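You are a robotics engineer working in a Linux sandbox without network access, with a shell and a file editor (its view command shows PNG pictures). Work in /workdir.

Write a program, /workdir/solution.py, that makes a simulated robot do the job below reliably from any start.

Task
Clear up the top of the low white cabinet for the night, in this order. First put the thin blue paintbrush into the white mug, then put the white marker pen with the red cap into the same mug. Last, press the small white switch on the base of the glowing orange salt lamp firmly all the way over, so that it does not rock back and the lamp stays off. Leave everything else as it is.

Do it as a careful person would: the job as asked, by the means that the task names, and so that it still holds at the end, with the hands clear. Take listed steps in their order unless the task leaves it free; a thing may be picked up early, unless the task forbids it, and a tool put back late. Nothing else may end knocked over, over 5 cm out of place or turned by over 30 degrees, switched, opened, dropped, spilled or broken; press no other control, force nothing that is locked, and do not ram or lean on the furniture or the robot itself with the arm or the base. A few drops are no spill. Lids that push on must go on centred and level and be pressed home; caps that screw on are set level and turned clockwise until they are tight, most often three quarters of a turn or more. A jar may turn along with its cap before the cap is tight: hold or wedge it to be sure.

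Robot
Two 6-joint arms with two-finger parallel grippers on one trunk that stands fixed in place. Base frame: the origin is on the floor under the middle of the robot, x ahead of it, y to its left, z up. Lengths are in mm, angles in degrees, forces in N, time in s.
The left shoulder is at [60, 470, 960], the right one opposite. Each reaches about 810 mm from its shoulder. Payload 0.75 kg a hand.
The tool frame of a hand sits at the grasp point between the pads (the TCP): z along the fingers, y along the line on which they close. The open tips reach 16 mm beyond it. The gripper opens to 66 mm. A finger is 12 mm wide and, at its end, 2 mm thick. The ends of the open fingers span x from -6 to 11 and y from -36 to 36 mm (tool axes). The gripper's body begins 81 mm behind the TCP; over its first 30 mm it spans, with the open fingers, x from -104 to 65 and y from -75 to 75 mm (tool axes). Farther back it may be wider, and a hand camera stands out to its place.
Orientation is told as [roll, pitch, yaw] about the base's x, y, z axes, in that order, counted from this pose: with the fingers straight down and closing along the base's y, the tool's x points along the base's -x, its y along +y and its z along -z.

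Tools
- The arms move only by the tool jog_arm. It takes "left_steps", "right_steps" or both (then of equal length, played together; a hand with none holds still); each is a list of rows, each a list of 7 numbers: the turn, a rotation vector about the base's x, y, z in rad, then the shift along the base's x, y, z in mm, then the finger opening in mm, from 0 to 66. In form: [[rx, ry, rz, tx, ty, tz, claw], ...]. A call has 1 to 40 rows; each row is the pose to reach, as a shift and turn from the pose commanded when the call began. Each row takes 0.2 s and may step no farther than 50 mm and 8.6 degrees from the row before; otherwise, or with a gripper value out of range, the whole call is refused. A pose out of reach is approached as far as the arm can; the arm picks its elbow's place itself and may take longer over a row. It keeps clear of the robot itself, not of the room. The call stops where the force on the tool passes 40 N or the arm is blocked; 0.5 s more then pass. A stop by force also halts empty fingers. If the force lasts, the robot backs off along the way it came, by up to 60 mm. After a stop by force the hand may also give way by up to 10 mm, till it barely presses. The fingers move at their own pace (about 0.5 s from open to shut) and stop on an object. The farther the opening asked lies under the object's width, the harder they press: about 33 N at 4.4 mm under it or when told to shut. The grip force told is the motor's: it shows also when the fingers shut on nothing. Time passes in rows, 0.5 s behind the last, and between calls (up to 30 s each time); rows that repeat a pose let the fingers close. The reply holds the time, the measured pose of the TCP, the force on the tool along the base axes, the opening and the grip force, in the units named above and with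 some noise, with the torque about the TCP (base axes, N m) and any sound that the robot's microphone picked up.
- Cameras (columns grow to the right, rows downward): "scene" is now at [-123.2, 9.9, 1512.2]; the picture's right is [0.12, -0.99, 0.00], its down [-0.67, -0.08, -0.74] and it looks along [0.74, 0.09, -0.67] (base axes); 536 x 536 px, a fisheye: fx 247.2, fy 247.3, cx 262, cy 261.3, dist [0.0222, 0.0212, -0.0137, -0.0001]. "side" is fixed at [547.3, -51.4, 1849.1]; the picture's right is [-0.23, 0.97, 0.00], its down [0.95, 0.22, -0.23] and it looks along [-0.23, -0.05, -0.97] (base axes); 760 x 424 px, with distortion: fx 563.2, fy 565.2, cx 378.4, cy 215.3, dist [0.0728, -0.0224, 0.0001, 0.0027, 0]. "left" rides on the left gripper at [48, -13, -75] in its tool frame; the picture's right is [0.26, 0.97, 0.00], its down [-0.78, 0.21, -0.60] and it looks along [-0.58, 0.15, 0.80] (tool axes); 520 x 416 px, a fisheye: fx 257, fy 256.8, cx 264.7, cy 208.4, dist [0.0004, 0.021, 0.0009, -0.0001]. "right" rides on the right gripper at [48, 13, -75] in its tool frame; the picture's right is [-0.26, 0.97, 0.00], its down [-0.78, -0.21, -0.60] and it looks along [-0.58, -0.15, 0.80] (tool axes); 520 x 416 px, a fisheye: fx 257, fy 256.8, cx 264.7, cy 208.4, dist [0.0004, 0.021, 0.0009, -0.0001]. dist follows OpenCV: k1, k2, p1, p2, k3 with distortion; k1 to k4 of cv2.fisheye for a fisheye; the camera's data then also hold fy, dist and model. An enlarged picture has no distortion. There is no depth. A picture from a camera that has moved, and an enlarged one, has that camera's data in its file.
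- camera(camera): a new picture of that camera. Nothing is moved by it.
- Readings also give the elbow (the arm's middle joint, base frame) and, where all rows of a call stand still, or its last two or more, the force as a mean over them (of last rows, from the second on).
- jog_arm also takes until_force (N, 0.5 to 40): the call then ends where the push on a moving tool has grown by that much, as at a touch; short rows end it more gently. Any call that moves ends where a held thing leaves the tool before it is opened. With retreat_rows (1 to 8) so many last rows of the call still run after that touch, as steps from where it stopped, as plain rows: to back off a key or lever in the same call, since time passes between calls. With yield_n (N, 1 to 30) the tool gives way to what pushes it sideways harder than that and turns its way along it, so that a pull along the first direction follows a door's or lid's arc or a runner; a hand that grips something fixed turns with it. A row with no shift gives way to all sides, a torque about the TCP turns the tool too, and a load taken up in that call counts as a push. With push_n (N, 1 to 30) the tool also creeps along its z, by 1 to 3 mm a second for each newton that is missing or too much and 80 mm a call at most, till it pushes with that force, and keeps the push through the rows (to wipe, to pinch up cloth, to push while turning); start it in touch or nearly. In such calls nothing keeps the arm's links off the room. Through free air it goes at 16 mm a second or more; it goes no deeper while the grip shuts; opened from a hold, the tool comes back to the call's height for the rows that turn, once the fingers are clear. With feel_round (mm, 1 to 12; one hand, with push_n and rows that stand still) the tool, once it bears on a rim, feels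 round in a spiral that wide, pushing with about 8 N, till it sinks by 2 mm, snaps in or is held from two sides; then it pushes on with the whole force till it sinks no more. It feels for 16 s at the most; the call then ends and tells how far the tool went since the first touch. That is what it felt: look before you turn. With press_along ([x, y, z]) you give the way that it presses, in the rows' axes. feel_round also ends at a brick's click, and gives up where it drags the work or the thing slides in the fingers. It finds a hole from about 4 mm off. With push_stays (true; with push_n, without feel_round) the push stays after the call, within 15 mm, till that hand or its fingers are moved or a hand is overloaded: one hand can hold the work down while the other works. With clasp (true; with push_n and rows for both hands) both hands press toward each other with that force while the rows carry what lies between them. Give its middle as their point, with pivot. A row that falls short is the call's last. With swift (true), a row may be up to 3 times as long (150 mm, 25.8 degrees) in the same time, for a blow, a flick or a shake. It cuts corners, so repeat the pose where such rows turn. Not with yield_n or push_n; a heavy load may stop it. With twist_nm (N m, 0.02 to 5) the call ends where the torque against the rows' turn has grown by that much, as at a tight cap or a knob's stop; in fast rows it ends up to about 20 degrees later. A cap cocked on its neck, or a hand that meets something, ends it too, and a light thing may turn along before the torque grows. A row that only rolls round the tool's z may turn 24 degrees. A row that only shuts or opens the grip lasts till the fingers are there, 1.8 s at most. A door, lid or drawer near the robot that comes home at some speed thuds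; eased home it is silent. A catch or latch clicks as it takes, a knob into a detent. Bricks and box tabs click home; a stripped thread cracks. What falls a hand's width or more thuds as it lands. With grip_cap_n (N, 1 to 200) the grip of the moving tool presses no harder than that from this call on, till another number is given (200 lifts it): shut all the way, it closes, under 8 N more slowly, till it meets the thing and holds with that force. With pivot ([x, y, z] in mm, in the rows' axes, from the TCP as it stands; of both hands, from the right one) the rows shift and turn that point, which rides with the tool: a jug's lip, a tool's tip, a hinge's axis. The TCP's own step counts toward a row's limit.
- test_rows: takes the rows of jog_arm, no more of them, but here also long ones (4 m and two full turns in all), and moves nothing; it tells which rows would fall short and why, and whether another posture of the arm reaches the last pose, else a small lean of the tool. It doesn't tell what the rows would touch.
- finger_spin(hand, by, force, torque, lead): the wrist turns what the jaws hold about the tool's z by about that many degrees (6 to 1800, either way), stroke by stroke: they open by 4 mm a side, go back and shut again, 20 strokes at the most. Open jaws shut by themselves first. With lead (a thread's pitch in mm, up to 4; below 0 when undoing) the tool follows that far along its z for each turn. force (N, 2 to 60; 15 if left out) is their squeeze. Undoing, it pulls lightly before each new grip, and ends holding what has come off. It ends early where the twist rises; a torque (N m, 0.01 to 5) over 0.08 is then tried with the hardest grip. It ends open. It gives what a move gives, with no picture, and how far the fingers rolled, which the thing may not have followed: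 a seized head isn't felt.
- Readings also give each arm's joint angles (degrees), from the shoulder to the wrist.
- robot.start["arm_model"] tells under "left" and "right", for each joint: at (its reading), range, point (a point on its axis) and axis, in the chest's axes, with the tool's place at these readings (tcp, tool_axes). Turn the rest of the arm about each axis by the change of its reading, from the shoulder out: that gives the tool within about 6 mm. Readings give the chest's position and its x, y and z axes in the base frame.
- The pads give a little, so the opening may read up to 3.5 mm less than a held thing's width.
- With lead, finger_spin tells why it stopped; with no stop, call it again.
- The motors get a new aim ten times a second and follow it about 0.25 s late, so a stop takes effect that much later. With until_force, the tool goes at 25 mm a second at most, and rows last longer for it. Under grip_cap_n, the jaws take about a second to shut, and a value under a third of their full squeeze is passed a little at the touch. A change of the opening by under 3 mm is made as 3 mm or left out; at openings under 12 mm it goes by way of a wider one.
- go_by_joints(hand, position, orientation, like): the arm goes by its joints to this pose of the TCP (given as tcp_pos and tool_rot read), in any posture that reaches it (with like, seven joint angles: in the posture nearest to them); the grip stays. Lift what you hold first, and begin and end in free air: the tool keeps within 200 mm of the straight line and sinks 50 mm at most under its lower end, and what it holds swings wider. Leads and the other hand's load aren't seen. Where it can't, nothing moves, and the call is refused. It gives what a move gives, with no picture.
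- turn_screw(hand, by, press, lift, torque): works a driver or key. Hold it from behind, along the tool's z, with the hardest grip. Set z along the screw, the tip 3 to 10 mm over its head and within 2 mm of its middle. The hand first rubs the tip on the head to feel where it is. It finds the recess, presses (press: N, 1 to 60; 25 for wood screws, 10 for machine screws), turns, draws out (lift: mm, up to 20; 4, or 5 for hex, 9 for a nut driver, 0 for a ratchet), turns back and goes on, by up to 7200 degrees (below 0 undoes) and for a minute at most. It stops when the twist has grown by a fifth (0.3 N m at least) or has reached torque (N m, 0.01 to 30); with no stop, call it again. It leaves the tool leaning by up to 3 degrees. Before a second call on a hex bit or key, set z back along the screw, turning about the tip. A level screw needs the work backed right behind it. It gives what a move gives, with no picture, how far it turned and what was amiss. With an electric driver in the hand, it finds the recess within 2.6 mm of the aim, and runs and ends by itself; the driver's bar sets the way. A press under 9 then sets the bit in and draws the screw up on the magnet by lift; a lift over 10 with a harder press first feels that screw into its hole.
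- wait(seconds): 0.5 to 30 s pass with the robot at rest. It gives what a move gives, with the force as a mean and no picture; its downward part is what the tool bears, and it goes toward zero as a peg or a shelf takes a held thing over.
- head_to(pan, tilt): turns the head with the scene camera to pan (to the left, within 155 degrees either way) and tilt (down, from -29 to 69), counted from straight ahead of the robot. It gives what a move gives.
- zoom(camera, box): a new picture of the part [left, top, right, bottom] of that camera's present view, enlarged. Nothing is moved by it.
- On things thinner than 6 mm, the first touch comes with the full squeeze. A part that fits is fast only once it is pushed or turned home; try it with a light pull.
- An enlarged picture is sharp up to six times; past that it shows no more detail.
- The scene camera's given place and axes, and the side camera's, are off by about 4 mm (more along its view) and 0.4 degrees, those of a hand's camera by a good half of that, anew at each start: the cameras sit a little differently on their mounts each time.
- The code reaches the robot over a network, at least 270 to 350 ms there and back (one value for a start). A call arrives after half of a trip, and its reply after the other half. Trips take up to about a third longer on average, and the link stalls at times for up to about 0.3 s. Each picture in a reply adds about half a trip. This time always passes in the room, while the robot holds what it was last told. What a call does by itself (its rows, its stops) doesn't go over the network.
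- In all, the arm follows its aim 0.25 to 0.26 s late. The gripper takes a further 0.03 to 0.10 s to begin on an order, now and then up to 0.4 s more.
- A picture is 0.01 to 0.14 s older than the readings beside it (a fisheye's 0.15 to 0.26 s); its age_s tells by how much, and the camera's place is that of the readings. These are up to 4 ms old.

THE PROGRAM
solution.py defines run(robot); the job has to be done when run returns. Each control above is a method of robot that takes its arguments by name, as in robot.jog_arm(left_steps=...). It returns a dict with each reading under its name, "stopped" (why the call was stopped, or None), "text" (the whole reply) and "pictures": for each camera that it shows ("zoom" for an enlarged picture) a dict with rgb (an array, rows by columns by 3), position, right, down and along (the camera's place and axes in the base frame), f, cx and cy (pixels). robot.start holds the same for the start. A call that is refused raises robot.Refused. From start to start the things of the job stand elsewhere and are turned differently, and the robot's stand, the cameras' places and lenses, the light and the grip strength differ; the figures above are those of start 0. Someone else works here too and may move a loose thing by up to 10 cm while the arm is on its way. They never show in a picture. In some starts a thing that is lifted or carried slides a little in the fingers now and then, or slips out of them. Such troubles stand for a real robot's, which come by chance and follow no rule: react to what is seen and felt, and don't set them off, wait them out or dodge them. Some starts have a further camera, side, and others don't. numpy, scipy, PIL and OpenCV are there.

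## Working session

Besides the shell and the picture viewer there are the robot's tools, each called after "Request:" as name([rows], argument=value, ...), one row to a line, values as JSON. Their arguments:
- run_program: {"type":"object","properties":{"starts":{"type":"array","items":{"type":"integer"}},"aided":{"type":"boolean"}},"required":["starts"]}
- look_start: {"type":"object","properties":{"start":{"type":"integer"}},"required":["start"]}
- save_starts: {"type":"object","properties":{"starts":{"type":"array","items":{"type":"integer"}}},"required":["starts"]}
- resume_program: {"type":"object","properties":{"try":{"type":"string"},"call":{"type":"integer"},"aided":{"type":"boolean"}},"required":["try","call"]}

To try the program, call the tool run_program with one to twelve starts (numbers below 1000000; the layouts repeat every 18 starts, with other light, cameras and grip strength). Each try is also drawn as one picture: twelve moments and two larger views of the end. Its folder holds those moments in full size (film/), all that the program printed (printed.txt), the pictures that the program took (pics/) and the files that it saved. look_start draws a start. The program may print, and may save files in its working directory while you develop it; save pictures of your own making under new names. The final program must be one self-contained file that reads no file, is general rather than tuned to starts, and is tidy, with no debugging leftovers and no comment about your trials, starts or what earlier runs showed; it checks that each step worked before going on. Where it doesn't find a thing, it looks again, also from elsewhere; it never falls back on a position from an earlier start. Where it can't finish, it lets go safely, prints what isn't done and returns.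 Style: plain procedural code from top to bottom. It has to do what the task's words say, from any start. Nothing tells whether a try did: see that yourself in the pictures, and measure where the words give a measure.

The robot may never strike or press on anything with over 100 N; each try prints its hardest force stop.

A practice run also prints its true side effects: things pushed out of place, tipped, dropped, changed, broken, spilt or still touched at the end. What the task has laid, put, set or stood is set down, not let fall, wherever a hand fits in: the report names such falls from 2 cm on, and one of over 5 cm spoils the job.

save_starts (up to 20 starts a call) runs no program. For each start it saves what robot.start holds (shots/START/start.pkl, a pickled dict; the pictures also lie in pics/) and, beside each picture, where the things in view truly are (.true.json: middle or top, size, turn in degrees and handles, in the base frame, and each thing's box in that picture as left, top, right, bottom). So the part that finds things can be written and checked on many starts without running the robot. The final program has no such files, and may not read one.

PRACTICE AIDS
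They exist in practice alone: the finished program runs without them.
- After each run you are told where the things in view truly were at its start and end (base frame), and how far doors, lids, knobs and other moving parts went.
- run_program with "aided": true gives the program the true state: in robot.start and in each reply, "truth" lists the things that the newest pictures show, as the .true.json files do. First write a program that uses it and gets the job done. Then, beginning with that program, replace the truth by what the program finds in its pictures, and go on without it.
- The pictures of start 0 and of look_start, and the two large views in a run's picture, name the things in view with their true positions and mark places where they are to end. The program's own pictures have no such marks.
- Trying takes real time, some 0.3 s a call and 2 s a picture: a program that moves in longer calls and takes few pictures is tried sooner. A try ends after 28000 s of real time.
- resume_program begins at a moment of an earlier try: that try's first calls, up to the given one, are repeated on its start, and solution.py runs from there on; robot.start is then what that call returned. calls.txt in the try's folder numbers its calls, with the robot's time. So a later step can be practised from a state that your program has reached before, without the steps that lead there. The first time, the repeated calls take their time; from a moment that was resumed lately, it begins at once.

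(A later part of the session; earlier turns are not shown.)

View /workdir/runs/026_start104/film.png

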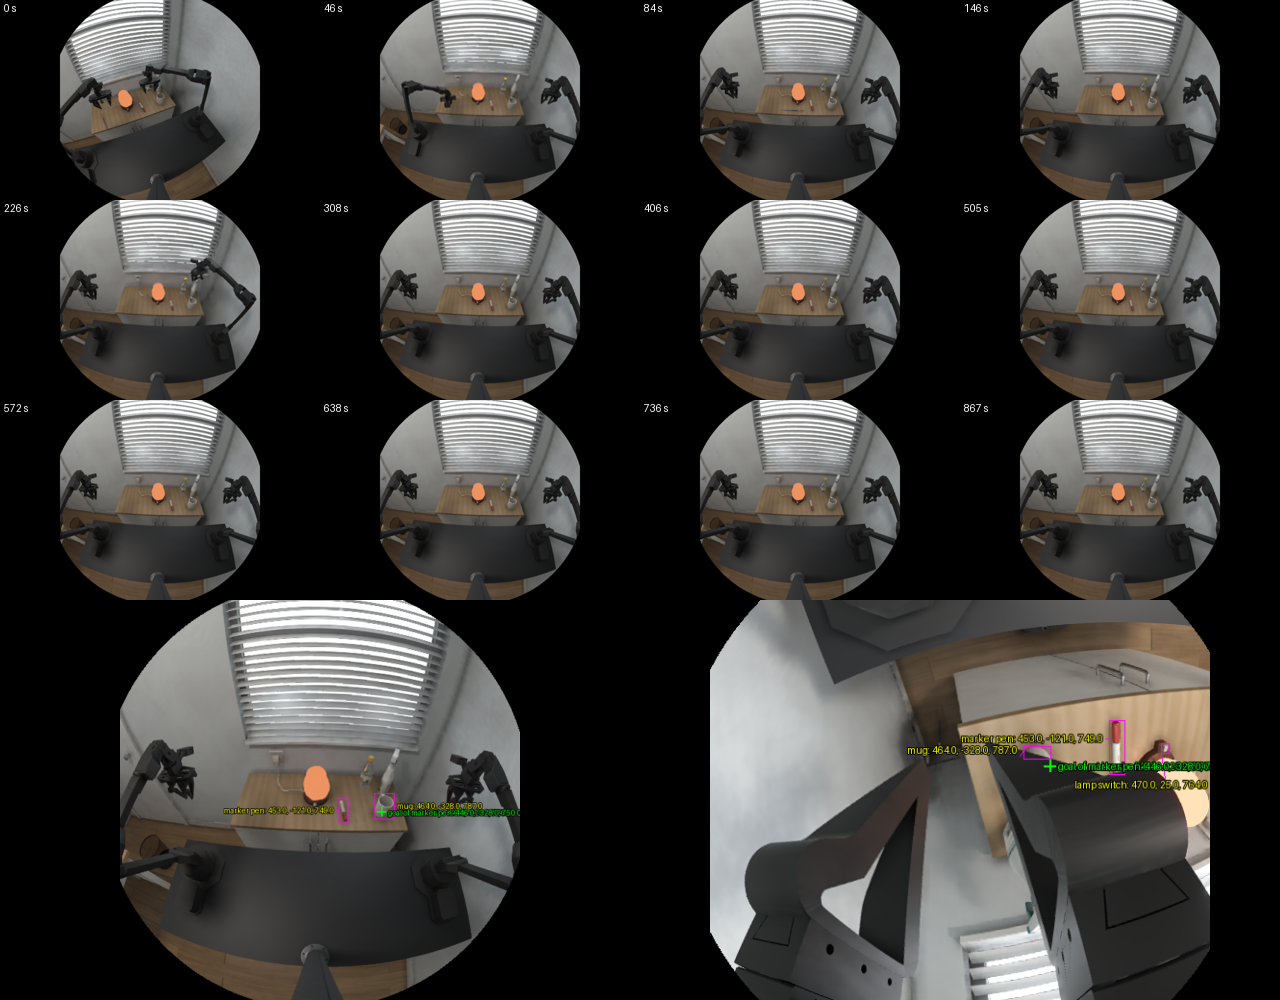

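```bash
cd /workdir && md5sum solution.py final_v1.py && ls runs/026_start104 runs/026_start104/pics | head -150 && sed -n 55,90p runs/026_start104/calls.txt | cut -c1-260
```

```text
f071ec43e1d760cb06e5073a989986f3  solution.py
f071ec43e1d760cb06e5073a989986f3  final_v1.py
runs/026_start104:
calls.txt
film
film.png
pics
printed.txt
solution.py

runs/026_start104/pics:
000_left.json
000_left.png
000_right.json
000_right.png
000_scene.json
000_scene.png
000_side.json
000_side.png
005_scene.json
005_scene.png
007_scene.json
007_scene.png
008_zoom.json
008_zoom.png
009_zoom.json
009_zoom.png
010_zoom.json
010_zoom.png
015_left.json
015_left.png
017_left.json
017_left.png
054_scene.json
054_scene.png
055_zoom.json
055_zoom.png
056_zoom.json
056_zoom.png
057_zoom.json
057_zoom.png
061_right.json
061_right.png
064_right.json
064_right.png
082_zoom.json
082_zoom.png
084_zoom.json
084_zoom.png
100_scene.json
100_scene.png
101_zoom.json
101_zoom.png
102_zoom.json
102_zoom.png
103_zoom.json
103_zoom.png
105_right.json
105_right.png
109_right.json
109_right.png
113_left.json
113_left.png
117_scene.json
117_scene.png
118_zoom.json
118_zoom.png
119_zoom.json
119_zoom.png
120_zoom.json
120_zoom.png
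122_right.json
122_right.png
126_right.json
126_right.png
130_left.json
130_left.png
133_scene.json
133_scene.png
134_zoom.json
134_zoom.png
135_zoom.json
135_zoom.png
136_zoom.json
136_zoom.png
138_right.json
138_right.png
142_right.json
142_right.png
145_left.json
145_left.png
149_scene.json
149_scene.png
150_zoom.json
150_zoom.png
151_zoom.json
151_zoom.png
152_zoom.json
152_zoom.png
154_right.json
154_right.png
158_right.json
158_right.png
161_left.json
161_left.png
165_scene.json
165_scene.png
166_zoom.json
166_zoom.png
167_zoom.json
167_zoom.png
168_zoom.json
168_zoom.png
170_right.json
170_right.png
174_right.json
174_right.png
177_left.json
177_left.png
181_scene.json
181_scene.png
182_zoom.json
182_zoom.png
183_zoom.json
183_zoom.png
184_zoom.json
184_zoom.png
186_right.json
186_right.png
189_right.json
189_right.png
193_left.json
193_left.png
196_scene.json
196_scene.png
197_zoom.json
197_zoom.png
198_zoom.json
198_zoom.png
199_zoom.json
199_zoom.png
201_right.json
201_right.png
204_right.json
204_right.png
208_left.json
208_left.png
211_scene.json
211_scene.png
212_zoom.json
212_zoom.png
213_zoom.json
55 104.9 s jog_arm
56 105.9 s jog_arm
57 106.9 s jog_arm
58 107.9 s jog_arm
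59 108.9 s jog_arm
60 109.9 s jog_arm
61 110.9 s jog_arm
62 112.0 s jog_arm
63 113.6 s jog_arm
64 115.2 s jog_arm
65 122.1 s jog_arm
66 123.9 s jog_arm
67 124.2 s zoom
68 125.8 s jog_arm
69 126.1 s zoom
70 127.5 s jog_arm
71 128.5 s jog_arm
72 129.6 s jog_arm
73 130.6 s jog_arm
74 131.6 s jog_arm
75 132.6 s jog_arm
76 133.6 s jog_arm
77 135.4 s jog_arm
78 137.0 s jog_arm
79 139.2 s jog_arm
80 144.6 s jog_arm
81 145.9 s head_to
82 146.2 s camera
83 146.7 s zoom
84 147.2 s zoom
85 147.6 s zoom
86 152.4 s jog_arm
87 152.7 s camera
88 157.0 s jog_arm
89 162.0 s jog_arm
90 162.3 s camera
```

```bash
cd /workdir && cat solution.py | sed -n 1,420p
```

```text
"""Put the paintbrush and then the marker into the mug, and switch the salt lamp off.

The head camera surveys the cabinet top, and the hand cameras guide the fingers.  A pen that no
single arm can take to the mug is first laid down where the other arm reaches it.
Lengths are in mm, angles in degrees, and places in the base frame unless said otherwise.
"""
import cv2
import numpy as np
from scipy.spatial.transform import Rotation

# The things.  A rod runs from its tail (handle end, end plug) to its head (bristles, cap).
TOP_Z, TOP_HALF = 740.0, np.array([200.0, 455.0])
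SILL_X, SIDE_WALL_Y = 165.0, -640.0
MUG_OUTER, MUG_INNER, MUG_FLOOR, MUG_RIM = 39.0, 35.0, 747.0, 835.0
LAMP_BASE, LAMP_TOP, TALL_TOP = 70.0, 945.0, 990.0
KNOB_OUT, KNOB_TRAVEL, TAB_Z = 80.0, 10.0, 760.0
RODS = {
    "brush": {"length": 225.0, "radius": 4.7, "colour": "blue",
              "parts": [(4, 164, "blue"), (168, 195, "pale")],
              "shape": ([0, 60, 120, 165, 225], [1.5, 3.6, 4.7, 3.6, 3.0]),
              "opening": 26.0, "lean": 22.0, "grip_from_top": 76.0, "lower_ends": [-1], "top-heavy": 0.4},
    "marker": {"length": 135.0, "radius": 9.0, "colour": "red",
               "parts": [(1, 8, "red"), (12, 82, "pale"), (90, 134, "red")],
               "shape": ([0, 84, 90, 135], [8.0, 8.0, 9.0, 8.5]),
               "opening": 38.0, "lean": 8.0, "grip_from_top": 22.0, "lower_ends": [-1, 1], "top-heavy": 0.0},
}

# The robot.
SIDE = {"left": -1, "right": 1}
UPPER_ARM, FOREARM, HAND, ELBOW_BEND = 306.0, 300.0, 199.7, 11.3
JOINT_LOW = np.array([-175.0, -104, 18, -175, 5, -175])
JOINT_HIGH = np.array([175.0, 70, 178, 175, 118, 175])
JOINT_LAG = np.array([0.2, 1.0, 0.4, 0.15, 0.25, 0.1])
PLATE_MIDDLE, PLATE_HALF = np.array([-35.0, 0, 813]), np.array([205.0, 600, 20])
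TIP_Z, TIP_HALF_WIDTH, FULL_OPENING = 16.0, 6.0, 66.0
FINGERS_DOWN = np.diag([-1.0, 1, -1])
UP = np.array([0.0, 0, 1])

# The work.
STEPS = {"brush": "put the paintbrush into the mug",
         "marker": "put the marker into the mug",
         "switch": "switch the lamp off"}
HOVER, LIFT, MUG_GAP, SEEN_LENGTH, DEPTH_DOUBT, TRAVEL_ROOM = 60.0, 40.0, 32.0, 65.0, 11.0, 20.0
RELAY_RISK, MOST_RISK, ROUNDS = 0.3, 3.0, 24
SWITCH_OPENING, HEAD_TILT, HIGH_Z = 24.0, 48.0, 1090.0
RNG = np.random.default_rng(0)


class Trouble(Exception):
    """A step did not work as planned."""


# ---------------------------------------------------------------- geometry

def unit(v):
    return v / np.linalg.norm(v, axis=-1, keepdims=True)


def xyz(x, y, z):
    return np.stack(np.broadcast_arrays(x, y, z), -1).astype(float)


def heading(angle):
    return xyz(np.cos(np.radians(angle)), np.sin(np.radians(angle)), 0)


def grid(*axes):
    """All combinations of the values, one flat array for each axis."""
    return [a.ravel() for a in np.meshgrid(*axes, indexing="ij")]


def ramp(value, zero, one):
    return np.clip((value - zero) / (one - zero), 0, 1)


def turn_z(angle):
    return np.stack([heading(angle), heading(angle + 90), np.broadcast_to(UP, np.shape(angle) + (3,))], -1)


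def turn_y(angle):
    return turn_z(angle)[..., [1, 2, 0], :][..., [1, 2, 0]]


def turned(rotation, vector):
    return (rotation @ vector[..., None])[..., 0]


def frame(first, second):
    """Axes whose first lies along `first` and whose second lies as near to `second` as it can."""
    first, third = np.broadcast_arrays(unit(first), unit(np.cross(first, second)))
    return np.stack([first, np.cross(third, first), third], -1)


def placed(poses, points):
    """The points of a thing that stands at each of the poses (x, y, yaw)."""
    return points @ np.swapaxes(turn_z(poses[..., 2]), -1, -2) + (poses * [1, 1, 0])[..., None, :]


def segment_distances(points, starts, ends):
    """The distance of every point from every segment."""
    flat = (points.reshape(-1, 3) - starts[0]).astype(np.float32)
    along, starts = (ends - starts).astype(np.float32), (starts - starts[0]).astype(np.float32)
    ahead, length = flat @ along.T - (starts * along).sum(1), (along ** 2).sum(1)
    share = np.clip(ahead / length, 0, 1)
    square = (flat ** 2).sum(1)[:, None] - 2 * flat @ starts.T + (starts ** 2).sum(1) + share * (share * length - 2 * ahead)
    return np.sqrt(np.maximum(square, 0)).reshape(points.shape[:-1] + (-1,))


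def angle_between(first, second):
    return np.degrees(np.arccos(np.clip(first @ second, -1, 1)))


def maximise(score, guesses, jitter, rounds=20):
    """Differential evolution from a cloud of guesses: the best one and its score."""
    scores = np.concatenate([score(guesses[k:k + 1000]) for k in range(0, len(guesses), 1000)])
    for k in range(rounds):
        keep = np.argsort(-scores)[:25]
        guesses, scores = guesses[keep], scores[keep]
        parent, plus, minus = guesses[RNG.integers(len(keep), size=(3, 100))]
        young = parent + 0.6 * (plus - minus) + 0.9 ** k * np.multiply(jitter, RNG.normal(size=parent.shape))
        guesses, scores = np.vstack([guesses, young]), np.concatenate([scores, score(young)])
    return guesses[np.argmax(scores)], scores.max()


def cloud(middle, spread, count=1000):
    return middle + np.multiply(spread, RNG.normal(size=(count, len(middle))))


# ---------------------------------------------------------------- pictures

def camera_axes(pic):
    return np.column_stack([pic["right"], pic["down"], pic["along"]])


def fisheye_radius(pic, angle):
    return angle * (1 + sum(k * angle ** (2 * n + 2) for n, k in enumerate(pic["dist"])))


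def project(pic, points):
    x, y, z = np.moveaxis((points - pic["position"]) @ camera_axes(pic), -1, 0)
    if pic.get("model") == "fisheye":
        radius = np.hypot(x, y) + 1e-9
        scale = fisheye_radius(pic, np.minimum(np.arctan2(radius, z), 1.3)) / radius
    else:
        scale = 1 / np.maximum(z, 1e-3)
    return np.stack([pic["cx"] + pic["f"] * scale * x, pic["cy"] + pic.get("fy", pic["f"]) * scale * y], -1)


def pixel_rays(pic, columns, rows):
    x, y = (columns - pic["cx"]) / pic["f"], (rows - pic["cy"]) / pic.get("fy", pic["f"])
    z = 1.0
    if pic.get("model") == "fisheye":
        radius, angles = np.hypot(x, y) + 1e-9, np.linspace(0, 1.3, 100)
        z = radius / np.tan(np.interp(radius, fisheye_radius(pic, angles), angles))
    return xyz(x, y, z) @ camera_axes(pic).T


def at_height(pic, rays, z):
    return pic["position"] + rays * ((z - pic["position"][2]) / np.minimum(rays[..., 2:], -1e-3))


def seen(pic, mask, points):
    """The mask's value where each point lies in the picture, and 0 outside it."""
    pixels = project(pic, points).astype(np.float32)
    flat = pixels.reshape(-1, pixels.shape[-2], 2)
    return cv2.remap(mask, flat, None, cv2.INTER_LINEAR).reshape(points.shape[:-1])


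def with_masks(pic):
    """Add soft colour masks, with colour cast and brightness taken from the wooden top."""
    red, green, blue = cv2.split(cv2.GaussianBlur(pic["rgb"].astype(np.float32), (0, 0), 0.8) + 6)
    rg, gb, light = np.log(red / green), np.log(green / blue), np.log((red + green + blue) / 3)
    wood = (abs(rg - 0.15) < 0.1) & (abs(gb - 0.22) < 0.12) & (light > 4.2)
    if wood.mean() > 0.03:
        rg -= np.clip(np.median(rg[wood]) - 0.15, -0.06, 0.06)
        gb -= np.clip(np.median(gb[wood]) - 0.22, -0.06, 0.06)
        light -= np.median(light[wood])
    else:
        light -= np.float32(np.percentile(light, 75))
    lit = ramp(light, -0.95, -0.6)
    masks = {"light": light,
             "blue": ramp(gb, -0.06, -0.18) * ramp(rg, 0.35, 0.25) * ramp(light, -1.7, -1.3),
             "red": ramp(rg - gb, 0.3, 0.5) * ramp(light, -1.5, -1.1),
             "pale": ramp(abs(rg) + abs(gb), 0.27, 0.15) * lit,
             "grey": ramp(abs(rg) + abs(gb), 0.4, 0.15),
             "wood": ramp(rg + gb, 0.2, 0.3) * ramp(gb, 0.08, 0.14) * ramp(rg, 0.0, 0.06) * ramp(rg, 0.33, 0.27) * lit,
             "glow": ramp(rg + gb, 0.38, 0.46) * ramp(rg, 0.14, 0.2) * ramp(light, 0.26, 0.36)}
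    masks["brown"] = ramp(rg, 0.2, 0.3) * ramp(light, -0.15, -0.35) * (1 - masks["red"])
    masks["dark"] = (1 - lit) * (1 - np.maximum(masks["blue"], masks["red"]))
    for name in ("blue", "red", "pale"):
        masks[name + " match"] = 2 * masks[name] + masks["dark"] - 1
    return {**pic, **masks}


def stitched(pics):
    """One picture made of enlarged ones that were taken from the same place."""
    first = pics[0]
    rays = np.vstack([pixel_rays(pic, *grid([0, pic["rgb"].shape[1]], [0, pic["rgb"].shape[0]])) for pic in pics])
    corners = project(first, first["position"] + 1000 * rays)
    low, size = corners.min(0), np.ptp(corners, axis=0).astype(int)
    rgb = np.zeros((size[1], size[0], 3), np.uint8)
    whole = {**first, "cx": first["cx"] - low[0], "cy": first["cy"] - low[1], "rgb": rgb}
    points = whole["position"] + 1000 * pixel_rays(whole, *np.meshgrid(np.arange(size[0]), np.arange(size[1])))
    for pic in pics:
        inside = seen(pic, np.ones(pic["rgb"].shape[:2], np.float32), points) > 0.999
        rgb[inside] = cv2.remap(pic["rgb"], project(pic, points).astype(np.float32), None, cv2.INTER_LINEAR)[inside]
    return whole


# ---------------------------------------------------------------- finding things

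def find_glow(pic):
    """Roughly where the lit lamp stands, or None."""
    count, _, stats, middles = cv2.connectedComponentsWithStats((pic["glow"] > 0.5).astype(np.uint8))
    if count < 2 or stats[1:, 4].max() < (pic["f"] / 16) ** 2:
        return None
    return at_height(pic, pixel_rays(pic, *middles[1 + np.argmax(stats[1:, 4])]), TOP_Z + 105)


def find_top(pic, guesses):
    """The cabinet top's pose (x, y, yaw), with its x axis toward the wall."""
    def outline(margin):
        x, y = TOP_HALF + margin
        steps = np.linspace(-1, 1, 25)
        return np.vstack([xyz(x, y * steps, TOP_Z), xyz(-x, y * steps, TOP_Z - 20),
                          xyz(x * steps, y, TOP_Z), xyz(x * steps, -y, TOP_Z)])
    inner = np.vstack([outline(-margin) for margin in (4, 12, 40, 100)])
    outer = np.vstack([outline(margin) for margin in (4, 12, 30)])

    def score(poses):
        within, without = (seen(pic, pic["wood"], placed(poses, points)).mean(-1) for points in (inner, outer))
        return within - 0.7 * without
    top, fit = maximise(score, guesses, [8, 8, 1.5])
    if heading(top[2])[:2] @ top[:2] < 0:
        top[2] += 180
    return top if fit > 0.35 else None


def edge_room(top, points):
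    """How far inside the cabinet top's outline each point lies."""
    return (TOP_HALF - abs((points - top * [1, 1, 0]) @ turn_z(top[2]))[..., :2]).min(-1)


def top_cells(top, step):
    x, y = grid(*[np.arange(25 - half, half - 24, step) for half in TOP_HALF])
    return placed(top, xyz(x, y, TOP_Z))


def switch_score(pic, poses):
    """Fit of the lamp's base, the tab on it and the knob.

    A pose holds the tab's x, y and outward yaw, how much too high it seems, and the knob's offset on the tab.
    """
    def mean(mask, points, slide=0):
        offset = poses[:, 3:4] * UP + slide * poses[:, 4:5] * heading(poses[:, 2] + 90)
        return seen(pic, mask, placed(poses[:, :3], points) + offset[:, None]).mean(-1)
    x, y = grid([-6.5, -3, 0, 3, 6.5], [-4.5, -2, 2, 4.5])
    knob = np.vstack([xyz(x, y, TAB_Z + 8), xyz(8, y[:4], TAB_Z + 1.5)])
    beside = np.vstack([xyz(x, 8 * np.sign(y), TAB_Z + 8), xyz(-10.5, y, TAB_Z + 8), xyz(10.5, y, TAB_Z)])
    tab = xyz(13, *grid([-13, -6, 0, 6, 13], [TOP_Z + 4, TOP_Z + 11, TOP_Z + 17]))
    around = np.vstack([xyz(17, np.linspace(-15, 15, 7), TOP_Z), xyz(*grid([6, 12], [-19, -17, 17, 19]), TOP_Z)])
    arc = heading(np.array([-65, -55, -45, -35, -25, 25, 35, 45, 55, 65]))
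    base, beyond = (xyz(-KNOB_OUT, 0, TOP_Z + z) + arc * radius for z, radius in ((5, LAMP_BASE), (0, LAMP_BASE + 5)))
    return (0.5 * (mean(pic["grey"], knob, 1) - mean(pic["grey"], beside, 1))
            + 0.25 * (mean(pic["brown"], tab) - mean(pic["brown"], around))
            + 0.25 * (mean(pic["brown"], base) - mean(pic["brown"], beyond))
            - 0.01 * (poses[:, 3] / 6) ** 2 - 0.05 * np.maximum(abs(poses[:, 4]) - KNOB_TRAVEL / 2, 0))


def find_switch(pic, lamp, outward, slack=0.0):
    """The switch's pose on the lamp that stands about there, or None.  Slack allows for a hand camera's doubtful height."""
    guesses = cloud([*lamp[:2], outward, 0, 0], [15, 15, 5, 5 * slack, 4], 12000)
    guesses[:, :2] += KNOB_OUT * heading(guesses[:, 2])[:, :2]
    pose, fit = maximise(lambda poses: switch_score(pic, poses), guesses, [1.5, 1.5, 2, slack, 1.5], 35)
    return pose if fit > 0.45 else None


def find_mug(pic, places):
    """The middle of the mug's rim, or None: a bright ring over a pale body."""
    ring = heading(np.arange(0, 360, 10))
    body = np.vstack([ring[::3] * 30 + z * UP for z in (TOP_Z + 8, TOP_Z + 50, MUG_RIM)])

    def score(spots):
        spots = xyz(*spots.T, 0)[:, None]
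        inner, rim, outer = (seen(pic, pic["light"], spots + ring * r + MUG_RIM * UP) for r in (32, 37, 42))
        ridge = np.clip(np.minimum(rim - inner, rim - outer) + 0.03, -0.1, 0.12).mean(-1) / 0.12
        return 0.7 * ridge + 0.3 * seen(pic, pic["pale"] + pic["dark"] / 2, spots + body).mean(-1)
    places = places * [1, 1, 0]
    pale = np.concatenate([seen(pic, pic["pale"], part[:, None] + body).mean(-1) for part in np.array_split(places, 10)])
    if not (pale > 0.4).any():
        return None
    spot, fit = maximise(score, places[pale > 0.4, :2], [2, 2])
    return xyz(*spot, MUG_RIM) if fit > 0.55 else None


def find_handle(pic, mug):
    """Spots round the mug where its handle may be, as far as the picture can tell."""
    ways = heading(np.arange(0, 360, 20))
    out, z = np.array([[50, 58, 66, 71, 68, 60, 50], [823, 822, 814, 797, 778, 767, 762]])
    hidden = seen(pic, 1 - pic["wood"], mug * [1, 1, 0] + ways[:, None] * out[:, None] + z[:, None] * UP).mean(-1)
    return mug + 62 * ways[hidden > 0.75]


def lamp_middle(tab):
    return tab * [1, 1, 0] - KNOB_OUT * heading(tab[2])


def find_tall_things(pic, top, mug, tab):
    """Spots where something tall, other than the mug and the lamp, may stand and hide the wood."""
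    cells = top_cells(top, 10)
    hidden = np.clip(1 - pic["wood"] - pic["dark"] - pic["glow"] - pic["brown"], 0, 1)
    column = heading(np.arange(0, 360, 60)) * 18 + np.arange(10, 170, 25)[:, None, None] * UP
    cells = cells[seen(pic, hidden, cells[:, None, None] + column).mean(-1).min(-1) > 0.6]
    for place in (mug, lamp_middle(tab)):
        cells = cells[np.linalg.norm((cells - place)[:, :2], axis=1) > 105]
    spots = []
    while len(cells):
        spots.append(cells[np.argmin(np.linalg.norm(cells - pic["position"], axis=1))])
        cells = cells[np.linalg.norm(cells - spots[-1], axis=1) > 35]
    return np.reshape(spots, (-1, 3))


def behind_mug(pic, mug, points):
    """Whether the mug's wall hides each point."""
    entry, last = (at_height(pic, points - pic["position"], MUG_RIM) - mug)[..., :2], (points - mug)[..., :2]
    share = np.clip((entry * (entry - last)).sum(-1) / (((entry - last) ** 2).sum(-1) + 1e-9), 0, 1)
    nearest = np.linalg.norm(entry + share[..., None] * (last - entry), axis=-1)
    farthest = np.maximum(np.linalg.norm(entry, axis=-1), np.linalg.norm(last, axis=-1))
    return (points[..., 2] < MUG_RIM) & (nearest < MUG_OUTER) & (farthest > MUG_INNER)


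def rod_score(pic, kind, rods, mug=None, span=(0, np.inf)):
    """Fit of each rod (middle and axis, six numbers) to the picture: 1 at best, 0 where it is out of sight.

    Only the span counts, which is measured from the tail.  What the mug hides must not show, and what is in or
    just over the mug may be hidden by the other rod.
    """
    rod, middle, axis = RODS[kind], rods[:, None, :3], unit(rods[:, None, 3:])
    across = unit(np.cross(axis, middle - pic["position"]))
    colour, total, weight = pic[rod["colour"]], 0.0, 0.0

    def mean(mask, stations, widths, if_hidden=0):
        station, width = grid(stations, widths)
        offset = width * np.interp(station, *rod["shape"]) + np.sign(width) * (abs(width) > 1)
        points = middle + (station - rod["length"] / 2)[:, None] * axis + offset[:, None] * across
        values = seen(pic, mask, points)
        if mug is not None:
            values = np.where(np.linalg.norm(points - mug, axis=-1) < 60, np.maximum(values, 0), values)
            values = np.where(behind_mug(pic, mug, points), if_hidden * np.maximum(values, 0), values)
        return values.mean(-1)
    for start, end, name in rod["parts"]:
        first, last = max(start, span[0]), min(end, span[1])
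        if first >= last:
            continue
        stations = np.linspace(first, last, int(last - first) // 8 + 2)
        if name == "pale":
            total = total + 6 * (mean(pic["pale match"], stations, [-0.6, 0, 0.6]) - mean(colour, stations, [0]))
            weight += 6
        else:
            match = mean(pic[name + " match"], stations, [-0.6, 0, 0.6], -1) - mean(colour, stations, [-1.3, 1.3])
            ends = [station for station, cut in ((start - 5, first > start), (end + 5, last < end)) if not cut]
            total = total + (len(stations) + 3) * match - 3 * mean(colour, ends, [0])
            weight += len(stations) + 3
    return total / weight


def find_lying(pic, kind, top, mug, slack=0.0, expected=None):
    """The rod as it lies on the top, and the fit.  Slack allows for a hand camera's doubtful height and tilt."""
    rod = RODS[kind]
    level = TOP_Z + rod["radius"]
    rows, columns = np.nonzero(pic[rod["colour"]] > 0.6)
    points = at_height(pic, pixel_rays(pic, columns, rows), level)
    points = points[edge_room(top, points) > -40]
    if len(points) < 20:
        return None, 0.0
    first, second = points[RNG.integers(len(points), size=(2, 4000))]
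    axes = unit(second - first + cloud(np.zeros(3), [0.1, 0.1, 0], len(first)))
    guesses = np.hstack([first + axes * RNG.uniform(-0.5, 0.5, (len(first), 1)) * rod["length"], axes])

    def score(rods):
        doubt = ((rods[:, 2] - level) / 4) ** 2 + (unit(rods[:, 3:])[:, 2] / 0.06) ** 2
        return rod_score(pic, kind, rods, mug) - 0.02 * doubt + np.minimum(edge_room(top, rods[:, :3]) + 20, 0) / 50
    jitter = [2, 2, 2 * slack, 0.02, 0.02, 0.02 * slack]
    best, fit = maximise(score, guesses, jitter, 30)
    if expected is not None:
        near, near_fit = maximise(score, cloud(expected, [10, 10, 2, 0.06, 0.06, 0.02], 2000), jitter, 30)
        best, fit = (near, near_fit) if near_fit > fit - 0.08 else (best, fit)
    return np.append(best[:3], unit(best[3:])), fit


def find_standing(pic, kind, mug):
    """The rod as it stands in the mug, where it most likely leans from wall to wall, and the fit."""
    room = MUG_INNER - RODS[kind]["radius"]

    def rods_from(spots, end):
        spots = spots.reshape(-1, 2, 2)
        spots = spots * np.minimum(1, (room + 4) / np.linalg.norm(spots, axis=-1, keepdims=True))
        foot = xyz(*(mug[:2] + spots[:, 0]).T, MUG_FLOOR)
        rising = unit(xyz(*(mug[:2] + spots[:, 1]).T, MUG_RIM) - foot)
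        return np.hstack([foot + rising * RODS[kind]["length"] / 2, -end * rising])

    def score(rods):
        slant = np.hypot(rods[:, 3], rods[:, 4]) / abs(rods[:, 5]) * (MUG_RIM - MUG_FLOOR) / (2 * room)
        return rod_score(pic, kind, rods, mug) + RODS[kind]["top-heavy"] * (np.minimum(slant, 1) - 1)
    fits = []
    for end in (-1, 1):
        spots, fit = maximise(lambda s: score(rods_from(s, end)), cloud(np.zeros(4), room, 3000), 2)
        fits.append((rods_from(spots, end)[0], fit))
    return max(fits, key=lambda pair: pair[1])


def find_held(pic, kind, hold, end, place, axes):
    """The line of sight to the held rod's lower tip, the hold as the rod has turned in the fingers, and the fit."""
    length, pads = RODS[kind]["length"], TIP_Z * UP
    span = (0, SEEN_LENGTH) if end < 0 else (length - SEEN_LENGTH, length)

    def holds_from(errors):
        pivot = turn_y(7 * errors[:, 0])
        return np.hstack([pads + turned(pivot, hold[:3] - pads), turned(pivot, hold[3:])])
```

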